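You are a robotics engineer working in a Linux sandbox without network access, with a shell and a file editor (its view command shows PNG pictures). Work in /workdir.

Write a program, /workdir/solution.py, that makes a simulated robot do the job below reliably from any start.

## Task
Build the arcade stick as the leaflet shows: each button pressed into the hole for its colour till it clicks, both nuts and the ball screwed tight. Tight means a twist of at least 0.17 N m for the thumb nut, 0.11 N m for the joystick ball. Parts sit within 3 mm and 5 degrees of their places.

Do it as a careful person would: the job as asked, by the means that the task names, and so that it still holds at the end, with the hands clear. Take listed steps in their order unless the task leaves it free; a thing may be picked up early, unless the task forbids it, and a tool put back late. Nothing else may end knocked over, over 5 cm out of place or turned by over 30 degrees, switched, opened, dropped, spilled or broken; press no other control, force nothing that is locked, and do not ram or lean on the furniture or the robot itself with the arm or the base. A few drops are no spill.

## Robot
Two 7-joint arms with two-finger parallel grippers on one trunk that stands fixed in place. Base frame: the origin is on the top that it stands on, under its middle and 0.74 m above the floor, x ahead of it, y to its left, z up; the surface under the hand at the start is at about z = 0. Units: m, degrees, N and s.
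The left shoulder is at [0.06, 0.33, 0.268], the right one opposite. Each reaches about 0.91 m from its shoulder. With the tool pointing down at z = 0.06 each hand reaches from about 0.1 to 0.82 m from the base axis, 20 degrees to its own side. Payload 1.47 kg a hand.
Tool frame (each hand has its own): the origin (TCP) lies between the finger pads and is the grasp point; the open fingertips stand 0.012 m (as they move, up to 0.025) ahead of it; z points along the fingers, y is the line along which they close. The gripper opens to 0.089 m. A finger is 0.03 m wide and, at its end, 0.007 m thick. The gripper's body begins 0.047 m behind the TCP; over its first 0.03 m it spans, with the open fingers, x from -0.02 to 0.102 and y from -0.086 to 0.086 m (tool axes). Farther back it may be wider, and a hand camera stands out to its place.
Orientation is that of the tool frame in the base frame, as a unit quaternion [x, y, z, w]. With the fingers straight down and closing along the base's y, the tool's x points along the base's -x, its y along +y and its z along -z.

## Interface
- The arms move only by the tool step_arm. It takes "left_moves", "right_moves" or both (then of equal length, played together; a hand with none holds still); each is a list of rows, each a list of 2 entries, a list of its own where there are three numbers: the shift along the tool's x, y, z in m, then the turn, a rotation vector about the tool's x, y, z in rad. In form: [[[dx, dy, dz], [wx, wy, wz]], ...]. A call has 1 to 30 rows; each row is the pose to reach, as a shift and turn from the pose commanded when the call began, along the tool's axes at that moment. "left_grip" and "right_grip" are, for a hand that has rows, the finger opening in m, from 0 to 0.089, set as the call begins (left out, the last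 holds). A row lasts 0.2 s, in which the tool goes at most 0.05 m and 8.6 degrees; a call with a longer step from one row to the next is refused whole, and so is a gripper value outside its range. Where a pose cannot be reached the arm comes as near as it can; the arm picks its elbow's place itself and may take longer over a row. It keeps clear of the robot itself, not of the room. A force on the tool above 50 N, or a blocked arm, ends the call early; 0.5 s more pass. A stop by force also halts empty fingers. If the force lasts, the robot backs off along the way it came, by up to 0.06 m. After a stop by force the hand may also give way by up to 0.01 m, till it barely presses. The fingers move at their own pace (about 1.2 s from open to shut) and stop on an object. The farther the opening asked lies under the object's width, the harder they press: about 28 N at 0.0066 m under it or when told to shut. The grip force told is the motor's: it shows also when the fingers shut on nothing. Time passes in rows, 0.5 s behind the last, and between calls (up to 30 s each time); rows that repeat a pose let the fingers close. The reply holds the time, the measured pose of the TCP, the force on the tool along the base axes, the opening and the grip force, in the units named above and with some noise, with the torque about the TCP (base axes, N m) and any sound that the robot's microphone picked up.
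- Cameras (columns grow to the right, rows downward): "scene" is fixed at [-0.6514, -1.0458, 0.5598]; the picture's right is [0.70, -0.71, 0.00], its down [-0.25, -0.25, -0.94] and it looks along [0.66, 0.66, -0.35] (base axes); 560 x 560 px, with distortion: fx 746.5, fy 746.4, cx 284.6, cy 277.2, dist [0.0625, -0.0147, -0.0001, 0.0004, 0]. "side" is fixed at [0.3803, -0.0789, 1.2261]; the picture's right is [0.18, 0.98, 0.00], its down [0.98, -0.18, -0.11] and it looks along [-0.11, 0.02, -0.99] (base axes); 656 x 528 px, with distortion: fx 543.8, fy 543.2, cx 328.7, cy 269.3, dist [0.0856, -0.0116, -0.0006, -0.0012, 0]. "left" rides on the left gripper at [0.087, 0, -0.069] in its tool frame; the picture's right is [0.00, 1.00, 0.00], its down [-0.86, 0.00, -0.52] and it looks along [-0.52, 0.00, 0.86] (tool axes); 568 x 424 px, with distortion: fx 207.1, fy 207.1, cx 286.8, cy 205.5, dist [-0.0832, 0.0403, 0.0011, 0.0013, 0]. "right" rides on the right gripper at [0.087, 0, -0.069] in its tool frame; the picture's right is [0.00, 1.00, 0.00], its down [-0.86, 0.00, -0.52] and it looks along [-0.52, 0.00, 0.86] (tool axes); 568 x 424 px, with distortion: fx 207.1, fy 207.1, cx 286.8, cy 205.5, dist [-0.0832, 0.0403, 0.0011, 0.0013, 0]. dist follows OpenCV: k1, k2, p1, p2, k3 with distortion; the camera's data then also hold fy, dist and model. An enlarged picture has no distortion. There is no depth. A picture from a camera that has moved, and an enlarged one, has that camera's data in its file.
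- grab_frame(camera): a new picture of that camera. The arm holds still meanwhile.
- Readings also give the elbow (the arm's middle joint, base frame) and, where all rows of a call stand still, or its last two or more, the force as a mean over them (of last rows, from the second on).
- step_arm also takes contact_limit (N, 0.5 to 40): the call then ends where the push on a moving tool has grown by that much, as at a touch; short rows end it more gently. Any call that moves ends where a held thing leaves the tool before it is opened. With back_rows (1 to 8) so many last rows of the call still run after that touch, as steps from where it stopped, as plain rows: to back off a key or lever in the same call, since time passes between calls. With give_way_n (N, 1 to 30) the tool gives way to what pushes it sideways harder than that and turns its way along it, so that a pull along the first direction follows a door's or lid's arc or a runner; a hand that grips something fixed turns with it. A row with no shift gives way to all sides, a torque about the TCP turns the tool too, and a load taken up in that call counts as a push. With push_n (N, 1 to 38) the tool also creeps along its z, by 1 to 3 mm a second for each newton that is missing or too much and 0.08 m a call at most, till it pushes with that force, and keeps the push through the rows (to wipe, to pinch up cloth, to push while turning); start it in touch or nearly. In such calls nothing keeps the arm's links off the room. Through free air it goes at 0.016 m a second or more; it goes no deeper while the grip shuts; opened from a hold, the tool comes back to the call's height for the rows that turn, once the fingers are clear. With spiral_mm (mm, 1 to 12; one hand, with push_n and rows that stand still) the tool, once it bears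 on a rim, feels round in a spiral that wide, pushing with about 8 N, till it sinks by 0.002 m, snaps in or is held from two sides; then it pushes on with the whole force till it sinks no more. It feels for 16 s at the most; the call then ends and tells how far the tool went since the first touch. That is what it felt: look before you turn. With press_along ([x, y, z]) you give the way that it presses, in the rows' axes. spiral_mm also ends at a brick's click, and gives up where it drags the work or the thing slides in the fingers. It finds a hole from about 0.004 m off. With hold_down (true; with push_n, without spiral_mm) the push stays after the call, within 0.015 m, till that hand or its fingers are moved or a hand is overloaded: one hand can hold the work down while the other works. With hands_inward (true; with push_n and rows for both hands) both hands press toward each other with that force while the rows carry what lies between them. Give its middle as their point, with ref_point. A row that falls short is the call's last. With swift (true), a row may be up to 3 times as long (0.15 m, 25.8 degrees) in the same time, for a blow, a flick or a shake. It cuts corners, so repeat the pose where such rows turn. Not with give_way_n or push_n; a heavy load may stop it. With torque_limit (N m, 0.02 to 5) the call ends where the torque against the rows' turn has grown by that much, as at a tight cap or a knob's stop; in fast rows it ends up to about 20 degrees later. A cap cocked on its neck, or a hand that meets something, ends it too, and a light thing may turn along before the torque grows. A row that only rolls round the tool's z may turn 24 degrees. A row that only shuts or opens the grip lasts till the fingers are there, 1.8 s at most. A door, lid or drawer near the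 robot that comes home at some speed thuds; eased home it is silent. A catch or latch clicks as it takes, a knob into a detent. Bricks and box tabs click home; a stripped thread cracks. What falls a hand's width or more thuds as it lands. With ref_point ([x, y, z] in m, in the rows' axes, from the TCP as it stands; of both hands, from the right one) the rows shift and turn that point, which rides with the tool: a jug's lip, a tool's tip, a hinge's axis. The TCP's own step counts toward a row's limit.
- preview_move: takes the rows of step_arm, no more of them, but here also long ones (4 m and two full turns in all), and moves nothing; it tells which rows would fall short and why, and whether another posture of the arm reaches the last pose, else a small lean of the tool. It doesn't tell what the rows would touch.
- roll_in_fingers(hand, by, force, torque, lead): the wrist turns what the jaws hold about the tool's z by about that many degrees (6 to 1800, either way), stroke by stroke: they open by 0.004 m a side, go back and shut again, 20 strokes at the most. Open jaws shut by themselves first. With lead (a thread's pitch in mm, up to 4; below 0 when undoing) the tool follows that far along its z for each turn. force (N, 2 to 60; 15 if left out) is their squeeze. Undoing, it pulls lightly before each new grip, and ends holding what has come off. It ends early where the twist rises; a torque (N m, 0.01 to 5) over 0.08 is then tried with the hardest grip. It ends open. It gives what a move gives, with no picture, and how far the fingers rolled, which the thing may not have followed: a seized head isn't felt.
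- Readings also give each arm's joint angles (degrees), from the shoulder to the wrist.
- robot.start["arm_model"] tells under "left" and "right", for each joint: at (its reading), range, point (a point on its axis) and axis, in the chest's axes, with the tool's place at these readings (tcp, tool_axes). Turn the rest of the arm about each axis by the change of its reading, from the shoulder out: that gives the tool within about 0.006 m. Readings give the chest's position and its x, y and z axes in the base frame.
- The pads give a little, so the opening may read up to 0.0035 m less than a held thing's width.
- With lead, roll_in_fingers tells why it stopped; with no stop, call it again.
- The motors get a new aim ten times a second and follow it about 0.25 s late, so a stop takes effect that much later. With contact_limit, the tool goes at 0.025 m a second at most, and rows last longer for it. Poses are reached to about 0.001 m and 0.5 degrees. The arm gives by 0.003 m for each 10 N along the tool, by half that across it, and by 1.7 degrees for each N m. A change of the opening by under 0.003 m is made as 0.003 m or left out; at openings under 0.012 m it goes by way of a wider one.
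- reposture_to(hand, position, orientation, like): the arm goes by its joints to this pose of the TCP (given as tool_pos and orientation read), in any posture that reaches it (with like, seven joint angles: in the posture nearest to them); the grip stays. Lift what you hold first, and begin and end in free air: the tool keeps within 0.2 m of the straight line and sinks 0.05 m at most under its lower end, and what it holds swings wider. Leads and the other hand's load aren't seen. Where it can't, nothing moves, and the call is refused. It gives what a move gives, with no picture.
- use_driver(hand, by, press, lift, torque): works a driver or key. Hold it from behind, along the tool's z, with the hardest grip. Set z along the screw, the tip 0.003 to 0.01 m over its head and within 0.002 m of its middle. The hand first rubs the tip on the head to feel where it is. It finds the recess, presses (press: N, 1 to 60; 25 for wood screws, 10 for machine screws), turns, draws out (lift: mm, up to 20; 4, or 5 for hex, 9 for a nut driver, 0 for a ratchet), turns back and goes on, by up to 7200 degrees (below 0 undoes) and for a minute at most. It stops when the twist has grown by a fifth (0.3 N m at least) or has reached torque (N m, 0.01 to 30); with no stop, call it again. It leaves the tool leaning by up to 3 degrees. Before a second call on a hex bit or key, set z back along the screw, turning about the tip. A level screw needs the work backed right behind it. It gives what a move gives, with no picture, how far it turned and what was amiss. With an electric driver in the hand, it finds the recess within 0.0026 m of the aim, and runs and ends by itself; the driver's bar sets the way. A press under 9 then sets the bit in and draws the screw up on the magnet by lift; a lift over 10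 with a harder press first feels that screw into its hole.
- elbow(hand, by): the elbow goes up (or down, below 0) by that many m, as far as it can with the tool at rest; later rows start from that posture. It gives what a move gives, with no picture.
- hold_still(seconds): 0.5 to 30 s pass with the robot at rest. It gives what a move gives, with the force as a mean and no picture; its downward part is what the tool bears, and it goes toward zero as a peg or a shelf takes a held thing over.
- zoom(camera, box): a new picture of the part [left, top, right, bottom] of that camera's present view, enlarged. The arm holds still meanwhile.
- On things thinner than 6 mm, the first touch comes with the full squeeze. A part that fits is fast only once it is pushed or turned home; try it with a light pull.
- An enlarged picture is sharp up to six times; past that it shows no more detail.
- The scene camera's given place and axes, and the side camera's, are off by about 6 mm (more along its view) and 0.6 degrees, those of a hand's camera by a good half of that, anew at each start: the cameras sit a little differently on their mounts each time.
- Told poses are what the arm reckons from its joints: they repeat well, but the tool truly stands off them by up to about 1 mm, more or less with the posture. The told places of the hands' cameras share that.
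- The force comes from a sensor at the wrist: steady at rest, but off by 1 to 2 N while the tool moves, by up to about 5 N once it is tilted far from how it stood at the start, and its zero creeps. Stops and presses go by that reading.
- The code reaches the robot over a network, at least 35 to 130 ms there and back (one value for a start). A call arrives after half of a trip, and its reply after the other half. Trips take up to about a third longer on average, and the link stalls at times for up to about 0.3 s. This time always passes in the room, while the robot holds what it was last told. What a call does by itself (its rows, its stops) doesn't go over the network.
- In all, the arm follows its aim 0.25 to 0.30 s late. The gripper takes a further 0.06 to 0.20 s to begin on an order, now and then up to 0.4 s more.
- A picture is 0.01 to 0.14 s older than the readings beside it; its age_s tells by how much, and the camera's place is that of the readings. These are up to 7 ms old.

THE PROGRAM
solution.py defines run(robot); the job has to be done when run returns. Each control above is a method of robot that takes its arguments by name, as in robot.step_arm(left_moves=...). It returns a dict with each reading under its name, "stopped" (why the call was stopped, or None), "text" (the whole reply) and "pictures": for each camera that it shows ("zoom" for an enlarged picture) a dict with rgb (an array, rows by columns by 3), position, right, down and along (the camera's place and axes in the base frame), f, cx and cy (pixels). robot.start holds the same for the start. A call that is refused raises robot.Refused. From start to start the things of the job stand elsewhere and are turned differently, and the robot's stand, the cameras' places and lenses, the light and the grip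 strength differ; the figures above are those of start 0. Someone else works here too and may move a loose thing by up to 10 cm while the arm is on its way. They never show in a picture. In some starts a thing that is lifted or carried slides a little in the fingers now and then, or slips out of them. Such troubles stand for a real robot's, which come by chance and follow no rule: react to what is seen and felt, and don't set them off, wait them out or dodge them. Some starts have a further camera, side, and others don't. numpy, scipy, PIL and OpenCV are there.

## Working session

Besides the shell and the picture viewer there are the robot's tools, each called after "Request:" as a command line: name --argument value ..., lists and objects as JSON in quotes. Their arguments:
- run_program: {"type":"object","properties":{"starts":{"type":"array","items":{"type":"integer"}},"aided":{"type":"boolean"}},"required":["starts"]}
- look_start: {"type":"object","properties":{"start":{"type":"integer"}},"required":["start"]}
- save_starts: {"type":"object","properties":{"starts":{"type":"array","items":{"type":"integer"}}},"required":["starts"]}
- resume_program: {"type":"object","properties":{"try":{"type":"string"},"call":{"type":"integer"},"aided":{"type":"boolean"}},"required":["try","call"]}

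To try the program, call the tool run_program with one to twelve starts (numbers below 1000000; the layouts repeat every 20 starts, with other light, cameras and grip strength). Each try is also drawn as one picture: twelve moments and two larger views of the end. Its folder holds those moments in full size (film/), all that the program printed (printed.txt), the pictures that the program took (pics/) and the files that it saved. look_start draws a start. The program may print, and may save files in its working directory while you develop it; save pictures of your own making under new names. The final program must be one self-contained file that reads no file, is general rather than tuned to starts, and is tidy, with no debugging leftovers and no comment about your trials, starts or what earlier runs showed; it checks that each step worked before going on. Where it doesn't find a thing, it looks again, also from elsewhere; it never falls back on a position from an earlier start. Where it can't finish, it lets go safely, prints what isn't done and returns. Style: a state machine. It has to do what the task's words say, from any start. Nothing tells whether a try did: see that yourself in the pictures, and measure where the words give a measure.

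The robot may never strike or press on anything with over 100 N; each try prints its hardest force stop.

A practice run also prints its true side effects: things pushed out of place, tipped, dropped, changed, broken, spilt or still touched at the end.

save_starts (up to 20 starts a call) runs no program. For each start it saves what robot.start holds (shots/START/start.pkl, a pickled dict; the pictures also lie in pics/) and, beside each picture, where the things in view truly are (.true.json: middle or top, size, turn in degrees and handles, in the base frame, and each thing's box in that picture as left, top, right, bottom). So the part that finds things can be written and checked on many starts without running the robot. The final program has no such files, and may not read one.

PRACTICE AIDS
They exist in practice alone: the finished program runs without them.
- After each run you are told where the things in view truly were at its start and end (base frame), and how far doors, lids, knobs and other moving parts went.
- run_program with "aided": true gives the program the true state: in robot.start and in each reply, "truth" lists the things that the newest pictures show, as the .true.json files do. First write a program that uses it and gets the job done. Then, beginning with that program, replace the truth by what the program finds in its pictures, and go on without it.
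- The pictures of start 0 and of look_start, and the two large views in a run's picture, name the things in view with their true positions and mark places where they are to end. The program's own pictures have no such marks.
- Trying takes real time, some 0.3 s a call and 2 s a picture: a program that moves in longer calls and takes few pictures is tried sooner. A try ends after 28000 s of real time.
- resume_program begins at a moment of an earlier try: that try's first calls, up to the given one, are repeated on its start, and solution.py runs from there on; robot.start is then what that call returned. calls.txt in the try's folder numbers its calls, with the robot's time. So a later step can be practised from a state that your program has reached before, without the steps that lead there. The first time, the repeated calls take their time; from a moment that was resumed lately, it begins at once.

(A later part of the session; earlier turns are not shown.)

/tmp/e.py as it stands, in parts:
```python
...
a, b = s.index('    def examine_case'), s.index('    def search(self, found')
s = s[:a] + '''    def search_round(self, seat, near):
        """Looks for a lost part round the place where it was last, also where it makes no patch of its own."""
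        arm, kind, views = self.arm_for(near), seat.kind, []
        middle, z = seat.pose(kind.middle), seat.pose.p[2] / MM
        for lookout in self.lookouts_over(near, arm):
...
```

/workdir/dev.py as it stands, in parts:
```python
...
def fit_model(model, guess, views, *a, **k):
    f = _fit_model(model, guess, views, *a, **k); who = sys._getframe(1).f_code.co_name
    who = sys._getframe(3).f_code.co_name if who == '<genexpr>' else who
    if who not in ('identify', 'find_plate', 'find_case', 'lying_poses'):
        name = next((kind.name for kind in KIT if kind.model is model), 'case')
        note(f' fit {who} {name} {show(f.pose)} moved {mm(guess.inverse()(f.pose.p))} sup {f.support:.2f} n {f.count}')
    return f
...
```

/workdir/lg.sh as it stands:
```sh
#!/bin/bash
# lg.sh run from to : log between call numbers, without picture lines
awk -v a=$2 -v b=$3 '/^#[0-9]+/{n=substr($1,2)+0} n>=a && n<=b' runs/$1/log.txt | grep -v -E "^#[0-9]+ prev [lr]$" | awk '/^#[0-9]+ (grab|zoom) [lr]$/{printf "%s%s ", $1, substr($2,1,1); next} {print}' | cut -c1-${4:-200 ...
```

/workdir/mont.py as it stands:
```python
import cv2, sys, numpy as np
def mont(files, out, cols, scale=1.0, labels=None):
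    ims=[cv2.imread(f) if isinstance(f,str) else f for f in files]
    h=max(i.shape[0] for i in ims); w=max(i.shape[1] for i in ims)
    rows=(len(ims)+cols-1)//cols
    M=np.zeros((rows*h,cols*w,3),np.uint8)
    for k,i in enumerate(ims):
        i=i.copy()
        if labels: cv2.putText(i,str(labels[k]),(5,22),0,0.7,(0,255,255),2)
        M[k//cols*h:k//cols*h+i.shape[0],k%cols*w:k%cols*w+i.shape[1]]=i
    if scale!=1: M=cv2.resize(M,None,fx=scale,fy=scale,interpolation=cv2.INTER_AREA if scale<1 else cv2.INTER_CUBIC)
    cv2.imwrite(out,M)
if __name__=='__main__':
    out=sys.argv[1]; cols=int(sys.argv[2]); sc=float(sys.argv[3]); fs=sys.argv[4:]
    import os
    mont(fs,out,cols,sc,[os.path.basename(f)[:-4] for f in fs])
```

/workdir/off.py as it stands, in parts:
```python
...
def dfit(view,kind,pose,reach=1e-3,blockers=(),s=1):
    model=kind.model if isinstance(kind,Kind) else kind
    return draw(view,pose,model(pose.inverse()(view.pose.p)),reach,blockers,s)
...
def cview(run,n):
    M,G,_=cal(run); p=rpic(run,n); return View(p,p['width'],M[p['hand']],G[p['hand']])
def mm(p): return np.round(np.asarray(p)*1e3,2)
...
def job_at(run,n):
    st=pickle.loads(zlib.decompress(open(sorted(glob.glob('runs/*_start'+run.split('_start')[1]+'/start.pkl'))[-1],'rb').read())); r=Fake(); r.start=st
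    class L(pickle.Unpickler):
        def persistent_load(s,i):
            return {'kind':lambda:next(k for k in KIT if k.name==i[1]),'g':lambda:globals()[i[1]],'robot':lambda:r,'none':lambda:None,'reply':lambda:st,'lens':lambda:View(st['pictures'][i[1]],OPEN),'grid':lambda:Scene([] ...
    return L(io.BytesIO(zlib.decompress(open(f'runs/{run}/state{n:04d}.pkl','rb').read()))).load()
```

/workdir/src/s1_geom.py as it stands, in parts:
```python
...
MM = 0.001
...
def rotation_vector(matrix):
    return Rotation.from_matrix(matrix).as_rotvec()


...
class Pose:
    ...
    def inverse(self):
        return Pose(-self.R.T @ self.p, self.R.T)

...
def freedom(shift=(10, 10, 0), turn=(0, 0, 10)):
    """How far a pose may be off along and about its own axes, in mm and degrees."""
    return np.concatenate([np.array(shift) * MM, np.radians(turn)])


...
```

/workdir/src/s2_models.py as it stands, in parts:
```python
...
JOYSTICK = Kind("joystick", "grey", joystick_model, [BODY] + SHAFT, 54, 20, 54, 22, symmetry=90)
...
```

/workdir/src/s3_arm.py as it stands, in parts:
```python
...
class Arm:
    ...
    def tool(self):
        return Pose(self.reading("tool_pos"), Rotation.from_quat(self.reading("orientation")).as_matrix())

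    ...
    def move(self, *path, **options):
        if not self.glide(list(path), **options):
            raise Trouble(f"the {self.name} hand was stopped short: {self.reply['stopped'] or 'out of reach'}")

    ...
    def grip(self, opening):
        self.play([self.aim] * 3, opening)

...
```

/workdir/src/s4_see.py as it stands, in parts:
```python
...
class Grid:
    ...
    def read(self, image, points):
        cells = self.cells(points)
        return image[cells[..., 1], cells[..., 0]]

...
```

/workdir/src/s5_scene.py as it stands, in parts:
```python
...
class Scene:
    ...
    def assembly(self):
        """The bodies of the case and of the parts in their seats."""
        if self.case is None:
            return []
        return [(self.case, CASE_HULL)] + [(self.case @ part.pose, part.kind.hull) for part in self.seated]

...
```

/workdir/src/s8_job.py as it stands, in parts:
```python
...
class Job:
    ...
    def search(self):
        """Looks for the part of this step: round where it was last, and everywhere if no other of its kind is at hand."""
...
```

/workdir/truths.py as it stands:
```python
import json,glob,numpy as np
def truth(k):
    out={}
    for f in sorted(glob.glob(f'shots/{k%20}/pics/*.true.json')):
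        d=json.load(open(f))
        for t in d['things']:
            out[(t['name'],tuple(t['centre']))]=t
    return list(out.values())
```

Request:
run_program --starts '[172,173,175,176,177,178,179]'

```text
start 172: the program ran to its end; ended at 1280 s after 820 calls; force stops 0; side effects: none; picture: runs/063_start172/film.png
truly, at the start (base frame, m): circuit board middle [0.51, 0.417, 0.017], turned 86.0 degrees; joystick unit middle [0.51, 0.215, 0.039], turned 5.0 degrees; button panel middle [0.255, 0.452, 0.026], turned -73.0 degrees; shaft sleeve middle [0.304, -0.078, 0.015], turned -155.0 degrees; dust washer middle [0.454, -0.275, 0.019], turned -90.0 degrees; thumb nut middle [0.419, -0.387, 0.007], turned 107.0 degrees; thumb nut middle [0.394, -0.096, 0.007], turned -163.0 degrees; orange arcade button middle [0.289, -0.345, 0.015], turned -110.0 degrees; teal arcade button middle [0.134, 0.059, 0.015], turned -165.0 degrees; white arcade button middle [0.297, -0.222, 0.015], turned 16.0 degrees; purple arcade button middle [0.587, -0.241, 0.015], turned -1.0 degrees; teal arcade button middle [0.546, -0.097, 0.015], turned 60.0 degrees; purple arcade button middle [0.447, 0.093, 0.015], turned -134.0 degrees; orange arcade button middle [0.222, -0.084, 0.015], turned 57.0 degrees; white arcade button middle [0.356, -0.197, 0.015], turned 99.0 degrees; start button middle [0.517, -0.214, 0.015], turned -15.0 degrees
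truly, at the end (base frame, m): circuit board middle [0.296, 0.06, 0.018], turned -89.0 degrees; joystick unit middle [0.286, 0.185, 0.047], turned 92.0 degrees; button panel middle [0.296, 0.1, 0.048], turned -89.0 degrees; shaft sleeve middle [0.286, 0.185, 0.06], turned -93.0 degrees; dust washer middle [0.286, 0.185, 0.051], turned -14.0 degrees; thumb nut middle [0.236, -0.023, 0.057], turned -144.0 degrees; thumb nut middle [0.355, 0.224, 0.057], turned -68.0 degrees; orange arcade button middle [0.3, 0.115, 0.046], turned -49.0 degrees; teal arcade button middle [0.316, 0.077, 0.046], turned -163.0 degrees; white arcade button middle [0.317, 0.039, 0.046], turned 62.0 degrees; purple arcade button middle [0.312, 0.001, 0.046], turned 90.0 degrees; teal arcade button middle [0.26, 0.114, 0.046], turned -74.0 degrees; purple arcade button middle [0.276, 0.076, 0.046], turned -118.0 degrees; orange arcade button middle [0.277, 0.038, 0.046], turned 61.0 degrees; white arcade button middle [0.272, 0.0, 0.046], turned -169.0 degrees; start button middle [0.347, 0.136, 0.046], turned 91.0 degrees
The arcade stick is built.
calls 820 time 1280s cpu 104s hues ['orange', 'teal', 'grey', 'purple', 'teal', 'purple', 'orange', 'grey']

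start 173: the program ran to its end; ended at 1416 s after 892 calls; force stops 0; side effects: none; picture: runs/063_start173/film.png
truly, at the start (base frame, m): circuit board middle [0.496, 0.359, 0.019], turned -76.0 degrees; joystick unit middle [0.484, 0.128, 0.039], turned -139.0 degrees; button panel middle [0.298, 0.502, 0.026], turned -98.0 degrees; shaft sleeve middle [0.456, -0.115, 0.023], turned -132.0 degrees; dust washer middle [0.454, -0.225, 0.019], turned -90.0 degrees; thumb nut middle [0.47, -0.29, 0.007], turned -59.0 degrees; thumb nut middle [0.491, 0.045, 0.007], turned -80.0 degrees; orange arcade button middle [0.108, -0.004, 0.015], turned -65.0 degrees; teal arcade button middle [0.269, -0.097, 0.015], turned -67.0 degrees; white arcade button middle [0.31, -0.3, 0.015], turned 66.0 degrees; purple arcade button middle [0.36, -0.18, 0.015], turned -61.0 degrees; teal arcade button middle [0.4, -0.308, 0.015], turned 53.0 degrees; purple arcade button middle [0.594, -0.129, 0.015], turned 114.0 degrees; orange arcade button middle [0.171, 0.167, 0.015], turned 116.0 degrees; white arcade button middle [0.123, -0.166, 0.015], turned -60.0 degrees; start button middle [0.363, -0.056, 0.015], turned 142.0 degrees
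truly, at the end (base frame, m): circuit board middle [0.298, 0.11, 0.018], turned -89.0 degrees; joystick unit middle [0.29, 0.235, 0.047], turned -89.0 degrees; button panel middle [0.298, 0.149, 0.048], turned -90.0 degrees; shaft sleeve middle [0.29, 0.234, 0.06], turned -146.0 degrees; dust washer middle [0.29, 0.235, 0.051], turned -74.0 degrees; thumb nut middle [0.237, 0.027, 0.057], turned 25.0 degrees; thumb nut middle [0.36, 0.272, 0.057], turned 78.0 degrees; orange arcade button middle [0.303, 0.164, 0.046], turned -35.0 degrees; teal arcade button middle [0.318, 0.127, 0.046], turned -36.0 degrees; white arcade button middle [0.319, 0.089, 0.046], turned 156.0 degrees; purple arcade button middle [0.313, 0.05, 0.046], turned -1.0 degrees; teal arcade button middle [0.263, 0.164, 0.046], turned 83.0 degrees; purple arcade button middle [0.278, 0.126, 0.046], turned -141.0 degrees; orange arcade button middle [0.279, 0.088, 0.046], turned 132.0 degrees; white arcade button middle [0.273, 0.05, 0.046], turned 31.0 degrees; start button middle [0.35, 0.185, 0.046], turned -141.0 degrees
CARRY: the left hand was stopped short: stopped in row 7 (left hand): the held thing left the tool; the commanded pose is now the measured one
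LOCATE: the ball is not where it was
The arcade stick is built.
calls 892 time 1416s cpu 152s hues ['orange', 'teal', 'grey', 'purple', 'teal', 'purple', 'orange', 'grey']

start 175: the program ran to its end; ended at 2797 s after 1849 calls; force stops 0; side effects: none; picture: runs/063_start175/film.png
truly, at the start (base frame, m): circuit board middle [0.512, 0.326, 0.007], turned -73.0 degrees; joystick unit middle [0.443, 0.19, 0.039], turned 136.0 degrees; button panel middle [0.203, 0.596, 0.026], turned -68.0 degrees; shaft sleeve middle [0.416, -0.249, 0.015], turned 66.0 degrees; dust washer middle [0.454, -0.125, 0.019], turned -90.0 degrees; thumb nut middle [0.438, 0.078, 0.015], turned 161.0 degrees; thumb nut middle [0.58, -0.132, 0.007], turned -149.0 degrees; orange arcade button middle [0.537, 0.153, 0.015], turned 150.0 degrees; teal arcade button middle [0.269, -0.036, 0.015], turned -73.0 degrees; white arcade button middle [0.124, 0.17, 0.015], turned 35.0 degrees; purple arcade button middle [0.533, 0.037, 0.015], turned -168.0 degrees; teal arcade button middle [0.251, -0.135, 0.015], turned 9.0 degrees; purple arcade button middle [0.193, -0.226, 0.015], turned -95.0 degrees; orange arcade button middle [0.389, -0.124, 0.015], turned 71.0 degrees; white arcade button middle [0.249, 0.034, 0.015], turned 58.0 degrees; start button middle [0.53, -0.025, 0.015], turned 96.0 degrees
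truly, at the end (base frame, m): circuit board middle [0.285, 0.212, 0.018], turned -90.0 degrees; joystick unit middle [0.276, 0.337, 0.047], turned 1.0 degrees; button panel middle [0.285, 0.252, 0.048], turned -90.0 degrees; shaft sleeve middle [0.276, 0.337, 0.06], turned 141.0 degrees; dust washer middle [0.277, 0.337, 0.051], turned -41.0 degrees; thumb nut middle [0.345, 0.375, 0.057], turned -43.0 degrees; thumb nut middle [0.223, 0.13, 0.057], turned -18.0 degrees; orange arcade button middle [0.265, 0.191, 0.046], turned -135.0 degrees; teal arcade button middle [0.25, 0.267, 0.046], turned -13.0 degrees; white arcade button middle [0.259, 0.153, 0.046], turned 65.0 degrees; purple arcade button middle [0.299, 0.153, 0.046], turned -109.0 degrees; teal arcade button middle [0.305, 0.23, 0.046], turned 38.0 degrees; purple arcade button middle [0.265, 0.229, 0.046], turned -20.0 degrees; orange arcade button middle [0.29, 0.267, 0.046], turned 71.0 degrees; white arcade button middle [0.305, 0.192, 0.046], turned 42.0 degrees; start button middle [0.337, 0.288, 0.046], turned -144.0 degrees
LOCATE: the joystick is not where it was
ALIGN: the left hand was stopped short: out of reach
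ALIGN: the left hand was stopped short: out of reach
ALIGN: the left hand was stopped short: out of reach
ALIGN: the left hand was stopped short: out of reach
ALIGN: the left hand was stopped short: out of reach
ALIGN: the left hand was stopped short: out of reach
ALIGN: the left hand was stopped short: out of reach
ALIGN: the left hand was stopped short: out of reach
ALIGN: the left hand was stopped short: out of reach
ALIGN: the left hand was stopped short: out of reach
ALIGN: the left hand was stopped short: out of reach
ALIGN: the left hand was stopped short: out of reach
ALIGN: the left hand was stopped short: out of reach
ALIGN: the left hand was stopped short: out of reach
The arcade stick is built.
calls 1849 time 2797s cpu 406s hues ['orange', 'teal', 'grey', 'purple', 'teal', 'purple', 'orange', 'grey']

start 176: the program ran to its end; ended at 201 s after 157 calls; force stops 0; side effects: none; picture: runs/063_start176/film.png
truly, at the start (base frame, m): circuit board middle [0.474, 0.466, 0.016], turned 111.0 degrees; joystick unit middle [0.465, 0.169, 0.039], turned -28.0 degrees; button panel middle [0.223, 0.476, 0.026], turned -83.0 degrees; shaft sleeve middle [0.173, 0.017, 0.015], turned 114.0 degrees; dust washer middle [0.454, -0.225, 0.019], turned -90.0 degrees; thumb nut middle [0.397, -0.205, 0.007], turned 125.0 degrees; thumb nut middle [0.583, -0.195, 0.007], turned -142.0 degrees; orange arcade button middle [0.314, -0.115, 0.015], turned -124.0 degrees; teal arcade button middle [0.102, -0.085, 0.015], turned 34.0 degrees; white arcade button middle [0.536, -0.122, 0.015], turned -46.0 degrees; purple arcade button middle [0.085, 0.127, 0.015], turned -121.0 degrees; teal arcade button middle [0.322, -0.21, 0.015],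 turned -40.0 degrees; purple arcade button middle [0.449, 0.075, 0.015], turned -49.0 degrees; orange arcade button middle [0.545, -0.005, 0.015], turned 40.0 degrees; white arcade button middle [0.139, 0.243, 0.015], turned 148.0 degrees; start button middle [0.389, -0.057, 0.015], turned 133.0 degrees
truly, at the end (base frame, m): circuit board middle [0.293, 0.116, 0.018], turned -90.0 degrees; joystick unit middle [0.285, 0.242, 0.047], turned -90.0 degrees; button panel middle [0.223, 0.476, 0.026], turned -83.0 degrees; shaft sleeve middle [0.173, 0.017, 0.015], turned 114.0 degrees; dust washer middle [0.454, -0.225, 0.019], turned -90.0 degrees; thumb nut middle [0.397, -0.205, 0.007], turned 125.0 degrees; thumb nut middle [0.583, -0.195, 0.007], turned -142.0 degrees; orange arcade button middle [0.314, -0.115, 0.015], turned -124.0 degrees; teal arcade button middle [0.102, -0.085, 0.015], turned 34.0 degrees; white arcade button middle [0.536, -0.122, 0.015], turned -46.0 degrees; purple arcade button middle [0.085, 0.127, 0.015], turned -121.0 degrees; teal arcade button middle [0.322, -0.21, 0.015], turned -40.0 degrees; purple arcade button middle [0.449, 0.075, 0.015], turned -49.0 degrees; orange arcade button middle [0.545, -0.005, 0.015], turned 40.0 degrees; white arcade button middle [0.139, 0.243, 0.015], turned 148.0 degrees; start button middle [0.389, -0.057, 0.015], turned 133.0 degrees
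INSERT: the joystick does not go into its seat
.plan(part, self.panel_rest if hides_its_seat else seat, not hides_its_seat), part) for part in parts]
              ~~~~~~~~~~~~~~~~~^^^^^^^^^^^^^^^^^^^^^^^^^^^^^^^^^^^^^^^^^^^^^^^^^^^^^^^^^^^^^^^^^^^^^^^
  File "solution.py", line 1648, in plan
    options = [move for arm in self.arms for move in self.moves(arm, part, part.kind.same_poses(goal), seats)]
                                                     ~~~~~~~~~~^^^^^^^^^^^^^^^^^^^^^^^^^^^^^^^^^^^^^^^^^^^^^^
  File "solution.py", line 1601, in moves
    if second < np.inf and (kind is not PANEL or self.same_posture(arm, grasp, start, end)):
                                                 ~~~~~~~~~~~~~~~~~^^^^^^^^^^^^^^^^^^^^^^^^
  File "solution.py", line 1608, in same_posture
    return abs(a[2] - b[2]) < 20 and abs(a[4] - b[4]) < 130 and abs(a[6] - b[6]) < 170
               ~^^^
TypeError: 'NoneType' object is not subscriptable

calls 157 time 200s cpu 45s hues ['orange', 'teal', 'grey', 'purple', 'teal', 'purple', 'orange', 'grey']

start 177: the program ran to its end; ended at 1680 s after 1022 calls; force stops 0; side effects: none; picture: runs/063_start177/film.png
truly, at the start (base frame, m): circuit board middle [0.507, 0.458, 0.018], turned 179.0 degrees; joystick unit middle [0.135, 0.096, 0.039], turned 3.0 degrees; button panel middle [0.305, 0.497, 0.026], turned -100.0 degrees; shaft sleeve middle [0.215, -0.058, 0.015], turned -173.0 degrees; dust washer middle [0.432, -0.232, 0.019], turned -94.0 degrees; thumb nut middle [0.058, -0.232, 0.007], turned 61.0 degrees; thumb nut middle [0.187, -0.192, 0.007], turned 95.0 degrees; orange arcade button middle [0.476, 0.15, 0.015], turned -148.0 degrees; teal arcade button middle [0.292, -0.125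, 0.015], turned -158.0 degrees; white arcade button middle [0.34, -0.263, 0.015], turned -97.0 degrees; purple arcade button middle [0.385, -0.348, 0.015], turned -45.0 degrees; teal arcade button middle [0.113, 0.008, 0.015], turned -161.0 degrees; purple arcade button middle [0.259, -0.043, 0.015], turned 16.0 degrees; orange arcade button middle [0.28, -0.261, 0.015], turned -147.0 degrees; white arcade button middle [0.597, -0.1, 0.015], turned 121.0 degrees; start button middle [0.447, 0.047, 0.015], turned 33.0 degrees
truly, at the end (base frame, m): circuit board middle [0.293, 0.112, 0.018], turned -88.0 degrees; joystick unit middle [0.281, 0.237, 0.047], turned -88.0 degrees; button panel middle [0.292, 0.152, 0.048], turned -88.0 degrees; shaft sleeve middle [0.281, 0.237, 0.06], turned -136.0 degrees; dust washer middle [0.282, 0.237, 0.051], turned -36.0 degrees; thumb nut middle [0.233, 0.029, 0.057], turned 26.0 degrees; thumb nut middle [0.351, 0.276, 0.057], turned 176.0 degrees; orange arcade button middle [0.274, 0.09, 0.046], turned -147.0 degrees; teal arcade button middle [0.313, 0.129, 0.046], turned -142.0 degrees; white arcade button middle [0.314, 0.091, 0.046], turned -38.0 degrees; purple arcade button middle [0.309, 0.053, 0.046], turned 32.0 degrees; teal arcade button middle [0.257, 0.166, 0.046], turned -174.0 degrees; purple arcade button middle [0.273, 0.128, 0.046], turned -27.0 degrees; orange arcade button middle [0.297, 0.167, 0.046], turned -85.0 degrees; white arcade button middle [0.269, 0.052, 0.046], turned -43.0 degrees; start button middle [0.343, 0.188, 0.046], turned -140.0 degrees
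LOCATE: the board is not where it was
INSERT: the joystick does not go into its seat
CARRY: the left hand was stopped short: stopped in row 16 (left hand): the held thing left the tool; the commanded pose is now the measured one
CARRY: the left hand was stopped short: stopped in row 3 (left hand): the held thing left the tool; the commanded pose is now the measured one
LOCATE: the start button is not where it was
LOCATE: the ball is not where it was
The arcade stick is built.
calls 1022 time 1680s cpu 182s hues ['orange', 'teal', 'grey', 'purple', 'teal', 'purple', 'orange', 'grey']

start 178: the program ran to its end; ended at 1369 s after 852 calls; force stops 0; side effects: none; picture: runs/063_start178/film.png
truly, at the start (base frame, m): circuit board middle [0.476, 0.302, 0.007], turned 128.0 degrees; joystick unit middle [0.439, 0.111, 0.039], turned 39.0 degrees; button panel middle [0.255, 0.505, 0.026], turned -74.0 degrees; shaft sleeve middle [0.63, -0.104, 0.015], turned -36.0 degrees; dust washer middle [0.456, -0.253, 0.019], turned -90.0 degrees; thumb nut middle [0.3, -0.191, 0.007], turned -62.0 degrees; thumb nut middle [0.34, -0.056, 0.007], turned -166.0 degrees; orange arcade button middle [0.443, -0.319, 0.015], turned 86.0 degrees; teal arcade button middle [0.319, -0.304, 0.015], turned -51.0 degrees; white arcade button middle [0.086, -0.22, 0.015], turned 136.0 degrees; purple arcade button middle [0.231, -0.121, 0.015], turned 36.0 degrees; teal arcade button middle [0.251, -0.027, 0.015], turned -3.0 degrees; purple arcade button middle [0.551, -0.134, 0.015], turned -88.0 degrees; orange arcade button middle [0.298, -0.107, 0.015], turned 93.0 degrees; white arcade button middle [0.172, -0.204, 0.015], turned -47.0 degrees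; start button middle [0.529, 0.174, 0.015], turned 150.0 degrees
truly, at the end (base frame, m): circuit board middle [0.292, 0.112, 0.018], turned -89.0 degrees; joystick unit middle [0.28, 0.237, 0.047], turned 2.0 degrees; button panel middle [0.291, 0.152, 0.048], turned -89.0 degrees; shaft sleeve middle [0.63, -0.104, 0.015], turned -36.0 degrees; dust washer middle [0.459, -0.251, 0.019], turned -90.0 degrees; thumb nut middle [0.349, 0.276, 0.057], turned 44.0 degrees; thumb nut middle [0.232, 0.029, 0.057], turned -132.0 degrees; orange arcade button middle [0.446, -0.324, 0.015], turned 91.0 degrees; teal arcade button middle [0.311, 0.13, 0.046], turned 56.0 degrees; white arcade button middle [0.086, -0.22, 0.015], turned 136.0 degrees; purple arcade button middle [0.307, 0.053, 0.046], turned 67.0 degrees; teal arcade button middle [0.255, 0.166, 0.046], turned 73.0 degrees; purple arcade button middle [0.238, -0.174, 0.015], turned 65.0 degrees; orange arcade button middle [0.295, 0.167, 0.046], turned 124.0 degrees; white arcade button middle [0.312, 0.092, 0.046], turned -103.0 degrees; start button middle [0.342, 0.188, 0.046], turned 136.0 degrees
CARRY: the right hand was stopped short: stopped in row 20 (right hand): the held thing left the tool; the commanded pose is now the measured one
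CARRY: the right hand was stopped short: out of reach
CARRY: the right hand was stopped short: out of reach
CARRY: the right hand was stopped short: stopped in row 11 (right hand): the held thing left the tool; the commanded pose is now the measured one
No purple button is to be found.
Not done: purple button, orange button, white button, sleeve, washer, ball
calls 852 time 1369s cpu 264s hues ['orange', 'teal', 'grey', 'purple', 'teal', 'purple', 'orange', 'grey']

start 179: the program ran to its end; ended at 1690 s after 979 calls; force stops 0; side effects: none; picture: runs/063_start179/film.png
truly, at the start (base frame, m): circuit board middle [0.425, 0.487, 0.017], turned 110.0 degrees; joystick unit middle [0.501, 0.17, 0.039], turned 63.0 degrees; button panel middle [0.259, 0.487, 0.026], turned -86.0 degrees; shaft sleeve middle [0.248, -0.144, 0.015], turned 22.0 degrees; dust washer middle [0.454, -0.225, 0.019], turned -90.0 degrees; thumb nut middle [0.297, -0.365, 0.007], turned 144.0 degrees; thumb nut middle [0.286, -0.081, 0.007], turned 142.0 degrees; orange arcade button middle [0.363, -0.281, 0.015], turned 5.0 degrees; teal arcade button middle [0.355, -0.077, 0.015], turned 4.0 degrees; white arcade button middle [0.216, -0.346, 0.015], turned -145.0 degrees; purple arcade button middle [0.55, -0.221, 0.015], turned -153.0 degrees; teal arcade button middle [0.643, -0.158, 0.015], turned 178.0 degrees; purple arcade button middle [0.139, -0.069, 0.015], turned -61.0 degrees; orange arcade button middle [0.33, -0.133, 0.015], turned -91.0 degrees; white arcade button middle [0.435, 0.067, 0.015], turned 14.0 degrees; start button middle [0.139, -0.237, 0.015], turned -156.0 degrees
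truly, at the end (base frame, m): circuit board middle [0.298, 0.11, 0.018], turned -89.0 degrees; joystick unit middle [0.288, 0.235, 0.047], turned -88.0 degrees; button panel middle [0.296, 0.149, 0.048], turned -89.0 degrees; shaft sleeve middle [0.287, 0.235, 0.06], turned 52.0 degrees; dust washer middle [0.288, 0.234, 0.051], turned -33.0 degrees; thumb nut middle [0.236, 0.027, 0.057], turned -51.0 degrees; thumb nut middle [0.357, 0.273, 0.057], turned -114.0 degrees; orange arcade button middle [0.301, 0.164, 0.046], turned 51.0 degrees; teal arcade button middle [0.317, 0.126, 0.046], turned 35.0 degrees; white arcade button middle [0.272, 0.05, 0.046], turned -98.0 degrees; purple arcade button middle [0.277, 0.126, 0.046], turned -137.0 degrees; teal arcade button middle [0.261, 0.164, 0.046], turned -136.0 degrees; purple arcade button middle [0.312, 0.05, 0.046], turned -45.0 degrees; orange arcade button middle [0.277, 0.088, 0.046], turned -44.0 degrees; white arcade button middle [0.317, 0.088, 0.046], turned 1.0 degrees; start button middle [0.348, 0.185, 0.046], turned -64.0 degrees
The arcade stick is built.
calls 979 time 1690s cpu 350s hues ['orange', 'teal', 'grey', 'purple', 'teal', 'purple', 'orange', 'grey']
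```

```bash
cd /workdir
grep -E "== APPROACH|TROUBLE|left the tool" runs/063_start178/log.txt | tail -14 | cut -c1-180; echo; awk '/TROUBLE/{n++} n>=4' runs/063_start178/log.txt | grep -E ">> +(add|fit)|^==" | cut -c1-140 | head -20
```

```text
== APPROACH after #400 orange button right cost 1.0 seats True stance 0/0 from [ 297.3 -108.9   -0.6] yaw -150.0 tilt 0.0 to [296.5 166.5  29.7] yaw -118.4 tilt 0.0
== APPROACH after #435 teal button right cost 1.0 seats True stance 0/0 from [ 317.1 -305.4   -1.8] yaw 165.0 tilt 0.0 to [312.3 128.4  29.8] yaw -88.3 tilt 0.0
== APPROACH after #467 white button right cost 4.7 seats False stance 0/0 from [ 170.9 -206.    -0.6] yaw -135.0 tilt 0.0 to [ 330. -100.    0.] yaw 136.9 tilt 0.0
== APPROACH after #497 white button right cost 1.0 seats True stance 0/0 from [ 332.6 -102.6   -1.3] yaw -135.0 tilt 0.0 to [313.8  90.6  29.6] yaw -103.1 tilt 0.0
== APPROACH after #525 purple button right cost 1.0 seats True stance 0/0 from [ 230.6 -123.2   -1.6] yaw -135.0 tilt 0.0 to [308.8  52.5  29.3] yaw -103.3 tilt 0.0
== APPROACH after #557 teal button left cost 1.0 seats True stance 0/0 from [250.2 -28.8  -1.4] yaw 90.0 tilt 0.0 to [256.5 164.8  29.3] yaw 166.7 tilt 0.0
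== APPROACH after #591 purple button right cost 2.8 seats True stance 0/0 from [ 553.  -137.7   -3.2] yaw 105.0 tilt 0.0 to [272.3 126.2  29.5] yaw -163.4 tilt 0.0
#611 1047s step r  p 341.6,-55.5,59.2 q 31,4,13,144,-2,32,63 F -0,0,-0 w 0.0/23 stopped in row 20 (right hand): the held thing left the tool
!! TROUBLE carry the right hand was stopped short: stopped in row 20 (right hand): the held thing left the tool; the commanded pose is now the measured one
== APPROACH after #620 purple button right cost 9.7 seats False stance 0/0 from [ 340.1 -102.2   10.6] yaw -103.7 tilt 82.7 to [ 310. -120.    0.] yaw -13.4 tilt 0.0
!! TROUBLE carry the right hand was stopped short: out of reach
!! TROUBLE carry the right hand was stopped short: out of reach
#641 1097s step r  p 346.0,-227.8,66.6 q -0,43,-9,111,37,107,-170 F 0,-0,-0 w 0.0/17 stopped in row 11 (right hand): the held thing left the tool
!! TROUBLE carry the right hand was stopped short: stopped in row 11 (right hand): the held thing left the tool; the commanded pose is now the measured one

== RECOVER after #641 foot [  58.2 -283.    41.2]
== SEARCH after #643 
>>  add thumb nut [ 237.5 -175.4   17.8] yaw 0.0 tilt 0.0
== STOP after #851 
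```

```bash
cd /workdir && grep -E "== APPROACH|TROUBLE" runs/063_start175/log.txt | cut -c1-175 | awk '/TROUBLE align/{n++} n<3' | tail -12; L=$(grep -n "TROUBLE align" runs/063_start175/log.txt | head -1 | cut -d: -f1); sed -n "$((L-14)),$((L+8))p" runs/063_start175/log.txt | grep -v ">>" | cut -c1-190
```

```text
== APPROACH after #96 board left cost 1.0 seats True stance 0/0 from [513.8 325.4  -1.2] yaw -73.0 tilt 0.2 to [299.5 209.9  11. ] yaw -90.1 tilt 0.0
== APPROACH after #119 joystick left cost 0.5 seats True stance 0/0 from [445.7 189.6  -3.2] yaw 136.1 tilt 0.0 to [291.5 334.2   8.6] yaw -90.3 tilt 0.0
!! TROUBLE locate the joystick is not where it was
== APPROACH after #144 joystick left cost 1.1 seats True stance 0/0 from [515.4 223.3   0.1] yaw 45.8 tilt 0.0 to [291.5 334.2   8.6] yaw -90.3 tilt 0.0
== APPROACH after #168 panel left cost 3.7 seats True stance 0/0 from [202.9 595.   27.8] yaw -67.7 tilt 0.0 to [299.4 249.2  50.4] yaw -90.2 tilt 0.0
!! TROUBLE align the left hand was stopped short: out of reach
== APPROACH after #212 panel left cost 3.3 seats False stance 0/0 from [302.8 254.6  76.6] yaw -90.1 tilt 9.7 to [202.9 595.   27.8] yaw -67.7 tilt 0.0
== APPROACH after #238 panel left cost 3.7 seats True stance 0/0 from [203.3 594.1  28.4] yaw -68.0 tilt 0.0 to [302.8 252.9  47.9] yaw -90.5 tilt 0.0
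!! TROUBLE align the left hand was stopped short: out of reach
== APPROACH after #278 panel left cost 3.3 seats False stance 0/0 from [306.  254.9  76.4] yaw -90.4 tilt 9.7 to [203.3 594.1  28.4] yaw -68.0 tilt 0.0
== APPROACH after #305 panel left cost 3.7 seats True stance 0/0 from [204.1 592.7  28.3] yaw -68.3 tilt 0.0 to [304.  252.2  49.2] yaw -90.4 tilt 0.0
#192 grab l
== CARRY after #192 
#193 prev l
#194 247s step l  p 288.0,261.6,122.8 q -1,-14,46,152,-24,72,146 F 0,-1,-2 w 9.6/17 
#195 248s step l  p 287.9,262.4,116.7 q -1,-13,47,153,-24,71,147 F 0,-0,-2 w 9.6/18 
== ALIGN after #195 
#196 249s step l  p 288.0,262.4,116.8 q -1,-13,47,153,-24,71,147 F 0,-0,-2 w 9.6/18 
#197 grab l
#198 zoom l
#199 zoom l
#200 251s step l  p 287.7,262.5,114.6 q -1,-13,47,153,-25,70,148 F 0,-1,-2 w 9.6/18 
#201 252s step l  p 290.9,258.9,99.8 q -3,-7,48,152,-28,70,153 F -2,1,38 w 9.9/19 
!! TROUBLE align the left hand was stopped short: out of reach
== RECOVER after #201 foot [ 3.5  3.6 31.1]
#202 254s step l lim=8 p 287.7,262.5,104.5 q -2,-10,47,153,-26,69,149 F 0,-0,-2 w 9.9/18 
#203 255s step l grip=0.028 p 287.8,262.5,104.5 q -2,-10,47,153,-26,69,149 F 0,-0,-0 w 27.6/0 
#204 257s step l  p 287.9,262.7,139.7 q 0,-18,45,152,-21,74,142 F 0,-1,-1 w 27.6/0 
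== SEARCH after #204 
#205 prev l
#206 259s step l  p 308.8,256.5,200.4 q 0,-22,42,144,-21,82,134 F 0,-1,-1 w 27.6/0 
#207 262s repo l  p 308.0,250.9,250.4 q 17,-44,0,150,0,74,-0 F -0,0,-0 w 27.6/0 
```

```bash
cd /workdir && ./lg.sh 063_start175 144 201 170 | grep -v "^#[0-9]* prev" | sed 's/#[0-9]*[gz] //g' | grep -E ">>|==|lim|push|#19|#20" | cut -c1-150; python3 mont.py my/a.png 3 0.75 runs/063_start175/p0197.* runs/063_start175/p0198.* runs/063_start175/p0199.* runs/063_start175/p0208.* $(ls runs/063_start178/p06[4-5]*.jpg | head -2)
```

```text
== CHOOSE after #144 
== APPROACH after #144 joystick left cost 1.1 seats True stance 0/0 from [515.4 223.3   0.1] yaw 45.8 tilt 0.0 to [291.5 334.2   8.6] yaw -90.3 tilt 0
== LOCATE after #147 
>>  fit locate joystick [515.8 224.3   0.1] yaw 45.7 tilt 0.0 moved [ 1.   0.4 -0.1] sup 0.99 n 107
#150 176s step l lim=8 p 515.8,224.4,76.7 q 14,13,-1,128,1,39,-122 F -0,-0,0 w 73.3/0 
>>  fit locate joystick [515.8 224.3   0.4] yaw 45.8 tilt 0.0 moved [-0.1  0.   0.4] sup 0.92 n 198
== PICK after #151 
#152 178s step l lim=6 p 515.5,224.5,42.8 q 14,17,-1,129,1,34,-122 F -0,0,0 w 73.3/0 
#154 182s step l lim=12 p 515.8,224.7,54.7 q 14,16,-1,129,0,35,-122 F -0,-0,-2 w 54.1/27 
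>>  fit measure_grip joystick [515.9 224.5  11.7] yaw 45.6 tilt 0.2 moved [-0.2 -0.1 -1. ] sup 0.81 n 85
== CARRY after #155 
== ALIGN after #158 
>>  fit measure_grip joystick [291.8 333.   23.4] yaw -90.4 tilt 0.4 moved [1.1 0.8 0.4] sup 0.71 n 76
>>  fit measure_case case [299.4 249.2   0.4] yaw -90.2 tilt 0.0 moved [0.  0.3 0.4] sup 0.86 n 115
== INSERT after #162 
#163 195s step l lim=5 p 291.6,334.7,58.8 q -5,-29,6,176,5,33,86 F -0,0,-1 w 54.1/27 stopped in row 1 (left hand): TOUCH
#164 208s step l push_n=8 spiral_mm=2.5 p 284.4,337.5,50.9 q -6,-29,7,178,5,32,86 F -7,8,13 w 54.1/27 the left tool went since the first touch: [-0.00
== CHECK after #165 foot [-2.9 -6.7  0.2]
>>  fit check joystick [293.8 336.9   9. ] yaw -89.7 tilt 0.0 moved [-2.7  2.   0.7] sup 0.31 n 28
== CHOOSE after #168 
== APPROACH after #168 panel left cost 3.7 seats True stance 0/0 from [202.9 595.   27.8] yaw -67.7 tilt 0.0 to [299.4 249.2  50.4] yaw -90.2 tilt 0.0
>>  fit measure_case case [302.8 252.9  -2.1] yaw -90.5 tilt 0.0 moved [-3.7  3.4 -2.1] sup 0.50 n 55
#176 224s step l lim=8 p 287.9,261.5,84.7 q 42,-3,3,153,-33,69,157 F -0,-1,-0 w 30.4/0 
>>  fit sight_studs case [305.7 253.2  -3.5] yaw -90.3 tilt 0.8 moved [-0.3  2.9 -1.3] sup 0.47 n 86
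== LOCATE after #184 
>>  fit locate panel [203.9 593.6  27.9] yaw -67.7 tilt 0.0 moved [1.7 0.4 0.1] sup 0.92 n 161
>>  fit locate panel [203.8 593.7  27.6] yaw 112.2 tilt 0.0 moved [-1.5 -0.3 -0.2] sup 0.25 n 58
#187 235s step l lim=8 p 187.2,595.6,70.4 q -48,-16,5,171,-82,40,143 F 0,-1,-0 w 30.4/0 
>>  fit locate panel [203.9 593.7  27.8] yaw -67.7 tilt 0.0 moved [-0.1  0.  -0.2] sup 0.91 n 299
== PICK after #188 
#189 238s step l lim=6 p 187.2,595.2,45.4 q -49,-8,6,169,-90,40,152 F -0,-1,-0 w 30.4/0 
#190 240s step l grip=0.003 p 187.3,596.6,47.6 q -49,-9,6,169,-90,41,152 F -3,0,6 w 10.9/21 
#191 241s step l lim=12 p 187.2,594.8,57.2 q -48,-12,5,170,-87,40,148 F 0,-1,-2 w 9.6/18 
>>  fit measure_grip panel [204.5 591.7  36.5] yaw -68.0 tilt 0.6 moved [ 1.3 -0.1 -3. ] sup 0.89 n 110
== CARRY after #192 
#194 247s step l  p 288.0,261.6,122.8 q -1,-14,46,152,-24,72,146 F 0,-1,-2 w 9.6/17 
#195 248s step l  p 287.9,262.4,116.7 q -1,-13,47,153,-24,71,147 F 0,-0,-2 w 9.6/18 
== ALIGN after #195 
#196 249s step l  p 288.0,262.4,116.8 q -1,-13,47,153,-24,71,147 F 0,-0,-2 w 9.6/18 
>>  fit measure_grip panel [303.4 252.7  96. ] yaw -90.3 tilt 0.2 moved [ 0.5  0.5 -0.1] sup 0.89 n 234
#200 251s step l  p 287.7,262.5,114.6 q -1,-13,47,153,-25,70,148 F 0,-1,-2 w 9.6/18 
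#201 252s step l  p 290.9,258.9,99.8 q -3,-7,48,152,-28,70,153 F -2,1,38 w 9.9/19 
== RECOVER after #201 foot [ 3.5  3.6 31.1]
```

View /workdir/my/a.png

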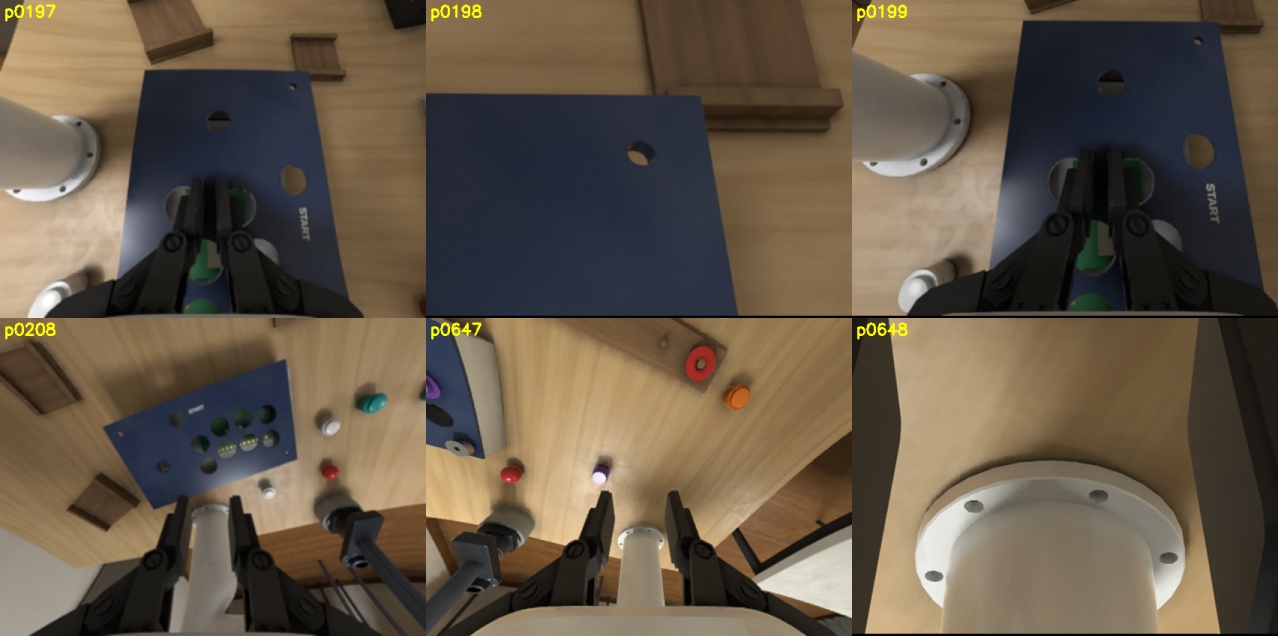

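```bash
cd /workdir && cat > t18.py <<'E'
import re,glob,numpy as np,collections
S=collections.defaultdict(list)
for f in sorted(glob.glob('runs/0[3-6]*/log.txt')):
    run=f.split('/')[1]
    if run[:3] not in('039','049','057','063'): continue
    L=open(f).read().split('\n'); kind=None; out=[]; st=None
    for i,l in enumerate(L):
        if l.startswith('== '): st=l.split()[1]
        if l.startswith('== APPROACH'):
            m=re.search(r'#\d+ (.*) (left|right) cost',l); kind=m[1] if m else kind
        m=re.search(r'fit measure_case (\w+) .* sup ([\d.]+) n (\d+)',l)
        if m and len(l)<200 and run[-3:]!='175': S[(m[1],st,kind if kind in('board','joystick','panel') else 'small')].append(float(m[2]))
        if kind=='joystick':
            if 'fit measure_grip' in l and st=='ALIGN': out.append('g'+' '.join(re.search(r'yaw (\S+) tilt (\S+)',l).groups())+' s'+re.search(r'sup (\S+)',l)[1])
            if st=='INSERT' and l.startswith('#') and ('lim=5' in l or 'spiral' in l):
                m=re.search(r' p (\S+) .* F (\S+)',l); out.append(('SP' if 'spiral' in l else 'fe')+' '+m[1]+' F'+m[2])
            if l.startswith('== CHECK'): out.append(l[l.index('foot'):])
            if 'fit check' in l: out.append('sup'+re.search(r'sup (\S+)',l)[1])
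    print(run[-3:],' | '.join(out)[:260])
for k,v in S.items(): print(k,len(v),np.percentile(v,[0,5,25,50]).round(2))
E
python3 t18.py
```

```text
103 g-89.8 0.2 s0.76 | fe 241.2,283.3,50.5 F-0,-0,0 | foot [0.1 0.1 0.1] | sup0.90
105 g-90.7 0.1 s0.78 | fe 241.2,-16.0,49.2 F-0,-0,-0 | foot [-0.1  0.1  0.1] | sup0.84
108 g89.8 0.1 s0.89 | fe 291.5,235.1,50.8 F-0,-0,1 | foot [-0.3 -0.4  0.4] | sup0.77
110 g-90.7 0.4 s0.81 | fe 241.4,285.4,50.4 F0,0,0 | foot [-0.7  0.2  0.1] | sup0.83
t91 g-90.1 0.2 s0.81 | fe 241.0,-115.2,50.7 F0,-1,0 | foot [-0.4  0.2  0.2] | sup0.90
t97 g89.5 0.3 s0.78 | fe 291.3,234.6,50.3 F0,0,-0 | foot [-0.2  0.1  0.8] | sup0.74
121 g90.2 1.3 s0.89 | fe 240.8,286.3,50.3 F-0,-0,0 | foot [0.3 0.1 1.6] | sup0.77
125 g90.4 1.1 s0.74 | fe 240.9,-14.2,50.9 F0,0,0 | foot [0.1 0.1 1.6] | sup0.76
126 g89.8 0.5 s0.72 | fe 240.2,285.9,54.4 F0,-0,1 | foot [-0.5  0.6  1. ] | sup0.78
129 g-89.8 0.2 s0.72 | fe 291.5,-165.7,50.6 F-0,0,0 | foot [0.  0.3 0.1] | sup0.89
131 g-89.7 0.1 s0.78 | fe 260.1,-117.6,50.3 F-0,-1,1 | foot [-0.   0.   0.2] | sup0.90
134 g-90.3 0.4 s0.76 | fe 291.3,334.6,51.1 F1,0,-1 | foot [-0.1 -0.3  0.6] | sup0.87
160 g90.5 1.4 s0.77 | fe 290.7,37.0,51.1 F1,0,-1 | foot [-0.1 -0.   1.9] | sup0.71
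162 g-90.6 0.1 s0.77 | fe 291.6,333.6,50.2 F-0,0,-0 | foot [0.3 0.2 0.2] | sup0.80
163 g90.6 2.5 s0.77 | fe 240.5,286.3,51.4 F0,-0,0 | foot [0.8 0.7 2.4] | sup0.71
164 g-89.8 0.4 s0.73 | fe 291.3,335.1,50.1 F-0,-0,0 | foot [ 0.2  0.4 -0. ] | sup0.83
167 g88.9 1.8 s0.68 | fe 291.7,135.7,58.7 F-0,0,-1 | SP 287.8,136.4,50.0 F2,-2,3 | foot [1.6 3.  0.7] | sup0.80 | sup0.91
168 g89.7 1.3 s0.74 | fe 291.8,235.0,51.2 F1,-0,-1 | foot [ 0.1 -0.3  1.1] | sup0.76
170 g91.3 2.5 s0.70 | fe 240.0,287.8,52.4 F-0,0,-1 | SP 241.9,284.8,50.3 F-1,-6,5 | foot [-1.3 -0.   1.8] | sup0.71
172 g89.7 0.2 s0.82 | fe 290.6,185.3,50.0 F0,-0,1 | foot [-0.4  0.   0.2] | sup0.79
173 g89.4 1.5 s0.64 | fe 291.4,235.9,51.4 F-0,0,0 | foot [-0.1 -0.5  2.4] | sup0.77
175 g-90.4 0.4 s0.71 | fe 291.6,334.7,58.8 F-0,0,-1 | SP 284.4,337.5,50.9 F-7,8,13 | foot [-2.9 -6.7  0.2] | sup0.31
176 g90.6 1.3 s0.84 | fe 290.7,236.8,58.5 F0,0,-1 | SP 286.1,242.9,49.8 F2,6,7 | g89.4 1.0 s0.85 | g90.4 0.7 s0.77 | fe 284.6,243.2,50.0 F-0,0,0 | foot [0.2 0.1 0.9] | sup0.74
177 g89.0 5.0 s0.52 | fe 291.4,238.7,67.1 F0,-4,-1 | SP 286.6,232.6,64.7 F0,3,8 | g90.4 5.3 s0.88 | fe 286.4,233.2,71.7 F1,0,-1 | SP 282.4,231.9,64.1 F-0,-0,0 | foot [-0.6  4.5  0.9] | sup0.83 | sup0.79
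178 g90.2 1.1 s0.77 | fe 290.9,236.1,59.8 F0,0,-1 | SP 285.0,237.3,50.8 F3,9,8 | foot [1.6 6.9 0.8] | sup0.34
179 g90.5 0.2 s0.90 | fe 290.8,236.5,54.1 F0,-0,-0 | foot [-0.1 -0.5  0.7] | sup0.71
('case', 'ALIGN', 'board') 25 [0.81 0.81 0.89 0.94]
('case', 'ALIGN', 'joystick') 28 [0.75 0.77 0.85 0.88]
('case', 'APPROACH', 'panel') 28 [0.57 0.67 0.85 0.9 ]
('panel', 'ALIGN', 'small') 348 [0.6  0.73 0.81 0.85]
('panel', 'CHECK', 'small') 9 [0.66 0.67 0.69 0.73]
('case', 'MAKE_ROOM', 'small') 2 [0.88 0.88 0.88 0.89]
('case', 'CHECK', 'joystick') 2 [0.7  0.7  0.72 0.73]
```

```bash
cd /workdir && cat > t19.py <<'E'
exec(open('off.py').read())
import sys
ims=[]
for run in sys.argv[1:]:
    L=open(f'runs/{run}/log.txt').read().split('\n'); kind=None; st=None; n=0
    for l in L:
        m=re.match(r'#(\d+) ',l)
        if m: n=int(m[1])
        if l.startswith('== '): st=l.split()[1]
        if l.startswith('== ALIGN'): a=int(re.search(r'#(\d+)',l)[1])
        if 'fit measure_grip joystick' in l and st=='ALIGN': break
    job=job_at(run,a); v=cview(run,n); tool=v.tool
    nominal=tool@job.move.grasp.tool.inverse(); blockers=job.scene.assembly()
    free=fit_model(joystick_model,tool@job.grip.inverse(),[v],freedom((4,4,4),(3,3,3)),5*MM,blockers)
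    lock=fit_model(joystick_model,nominal,[v],freedom((4,.7,3),(0,0,0)),5*MM,blockers)
    tight=fit_model(joystick_model,nominal,[v],freedom((3,.5,.5),(0,0,0)),5*MM,blockers)
    print(run[-3:],*[f'| {mm((nominal.inverse()@f.pose).p).round(1)} {np.degrees(rotation_vector((nominal.inverse()@f.pose).R)).round(1)} {f.count}' for f in (free,lock,tight)])
    ims.append(dfit(v,JOYSTICK,tight.pose,1.5e-3,blockers))
cv2.imwrite('my/a.png',np.hstack(ims[:3]))
E
python3 t19.py 057_start170 063_start175 063_start178 057_start16{0,2,3,4,7,8} 063_start17{2,3,6,7,9}
```

```text
170 | [0.6 1.8 1. ] [ 1.  -2.7  1. ] 63 | [-1.1  0.8 -0.2] [-0. -0.  0.] 73 | [-1.1  0.8 -0.2] [-0. -0.  0.] 73
175 | [-0.3  0.4 -1.2] [ 0.2 -0.2  0.1] 73 | [-0.6  0.3 -1. ] [ 0.  0. -0.] 64 | [-0.6  0.3 -1.1] [ 0.  0. -0.] 72
178 | [ 0.   0.7 -0.3] [ 0.4 -1.1  0.3] 71 | [-0.6  0.4 -1. ] [ 0. -0.  0.] 67 | [-0.6  0.4 -0.8] [ 0. -0.  0.] 68
160 | [-0.8  1.2  0.4] [ 0.4 -1.3  0.6] 71 | [-1.5  0.8 -0.2] [-0.  0. -0.] 67 | [-1.5  0.8 -0.2] [-0.  0. -0.] 67
162 | [-1.7  0.7  0.2] [ 0.   0.3 -0.2] 69 | [-1.4  0.7  0.1] [ 0.  0. -0.] 70 | [-1.5  0.7  0.1] [ 0.  0. -0.] 70
163 | [0.7 1.2 0.7] [ 0.9 -2.3  0.9] 69 | [-0.9  0.5 -0.1] [0. 0. 0.] 77 | [-1.   0.5 -0.1] [0. 0. 0.] 77
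164 | [ 0.2 -0.1 -0.2] [ 0.   0.3 -0. ] 74 | [ 0.4 -0.1 -0.4] [-0.  0. -0.] 77 | [ 0.3 -0.1 -0.3] [-0.  0. -0.] 77
167 | [-0.9 -0.1 -0.8] [-0.2  0.3 -0.4] 81 | [-0.7  0.1 -0.7] [ 0. -0.  0.] 89 | [-0.8  0.1 -0.6] [ 0. -0.  0.] 89
168 | [ 0.2 -0.1 -0.5] [-0.1 -1.3  0.2] 81 | [-1.1 -0.  -0.7] [ 0.  0. -0.] 85 | [-1.1 -0.1 -0.6] [ 0.  0. -0.] 82
172 | [-0.8  0.6 -0.2] [ 0.4  0.  -0. ] 73 | [-0.8  0.4 -0.1] [-0.  0. -0.] 72 | [-0.8  0.4 -0.1] [-0.  0. -0.] 72
173 | [-0.  -0.4  0.8] [-0.5 -1.3 -0.8] 65 | [-0.3  0.1 -0.6] [-0. -0.  0.] 82 | [-0.4  0.1 -0.6] [-0. -0.  0.] 84
176 | [-0.7  0.9  0.3] [ 0.8 -1.1  0.5] 81 | [-1.5  0.3 -0. ] [-0.  0.  0.] 62 | [-1.5  0.3  0. ] [-0.  0.  0.] 66
177 | [-3.5  1.7  3.5] [ 1.6 -2.3  0.8] 39 | [2.1 0.3 0.1] [-0. -0. -0.] 38 | [2.1 0.3 0.1] [-0. -0. -0.] 39
179 | [-1.   0.  -3.9] [-0.1 -0.2  0.1] 94 | [-1.   0.1 -3.9] [0. 0. 0.] 94 | [-1.4  0.  -3.4] [0. 0. 0.] 84
```

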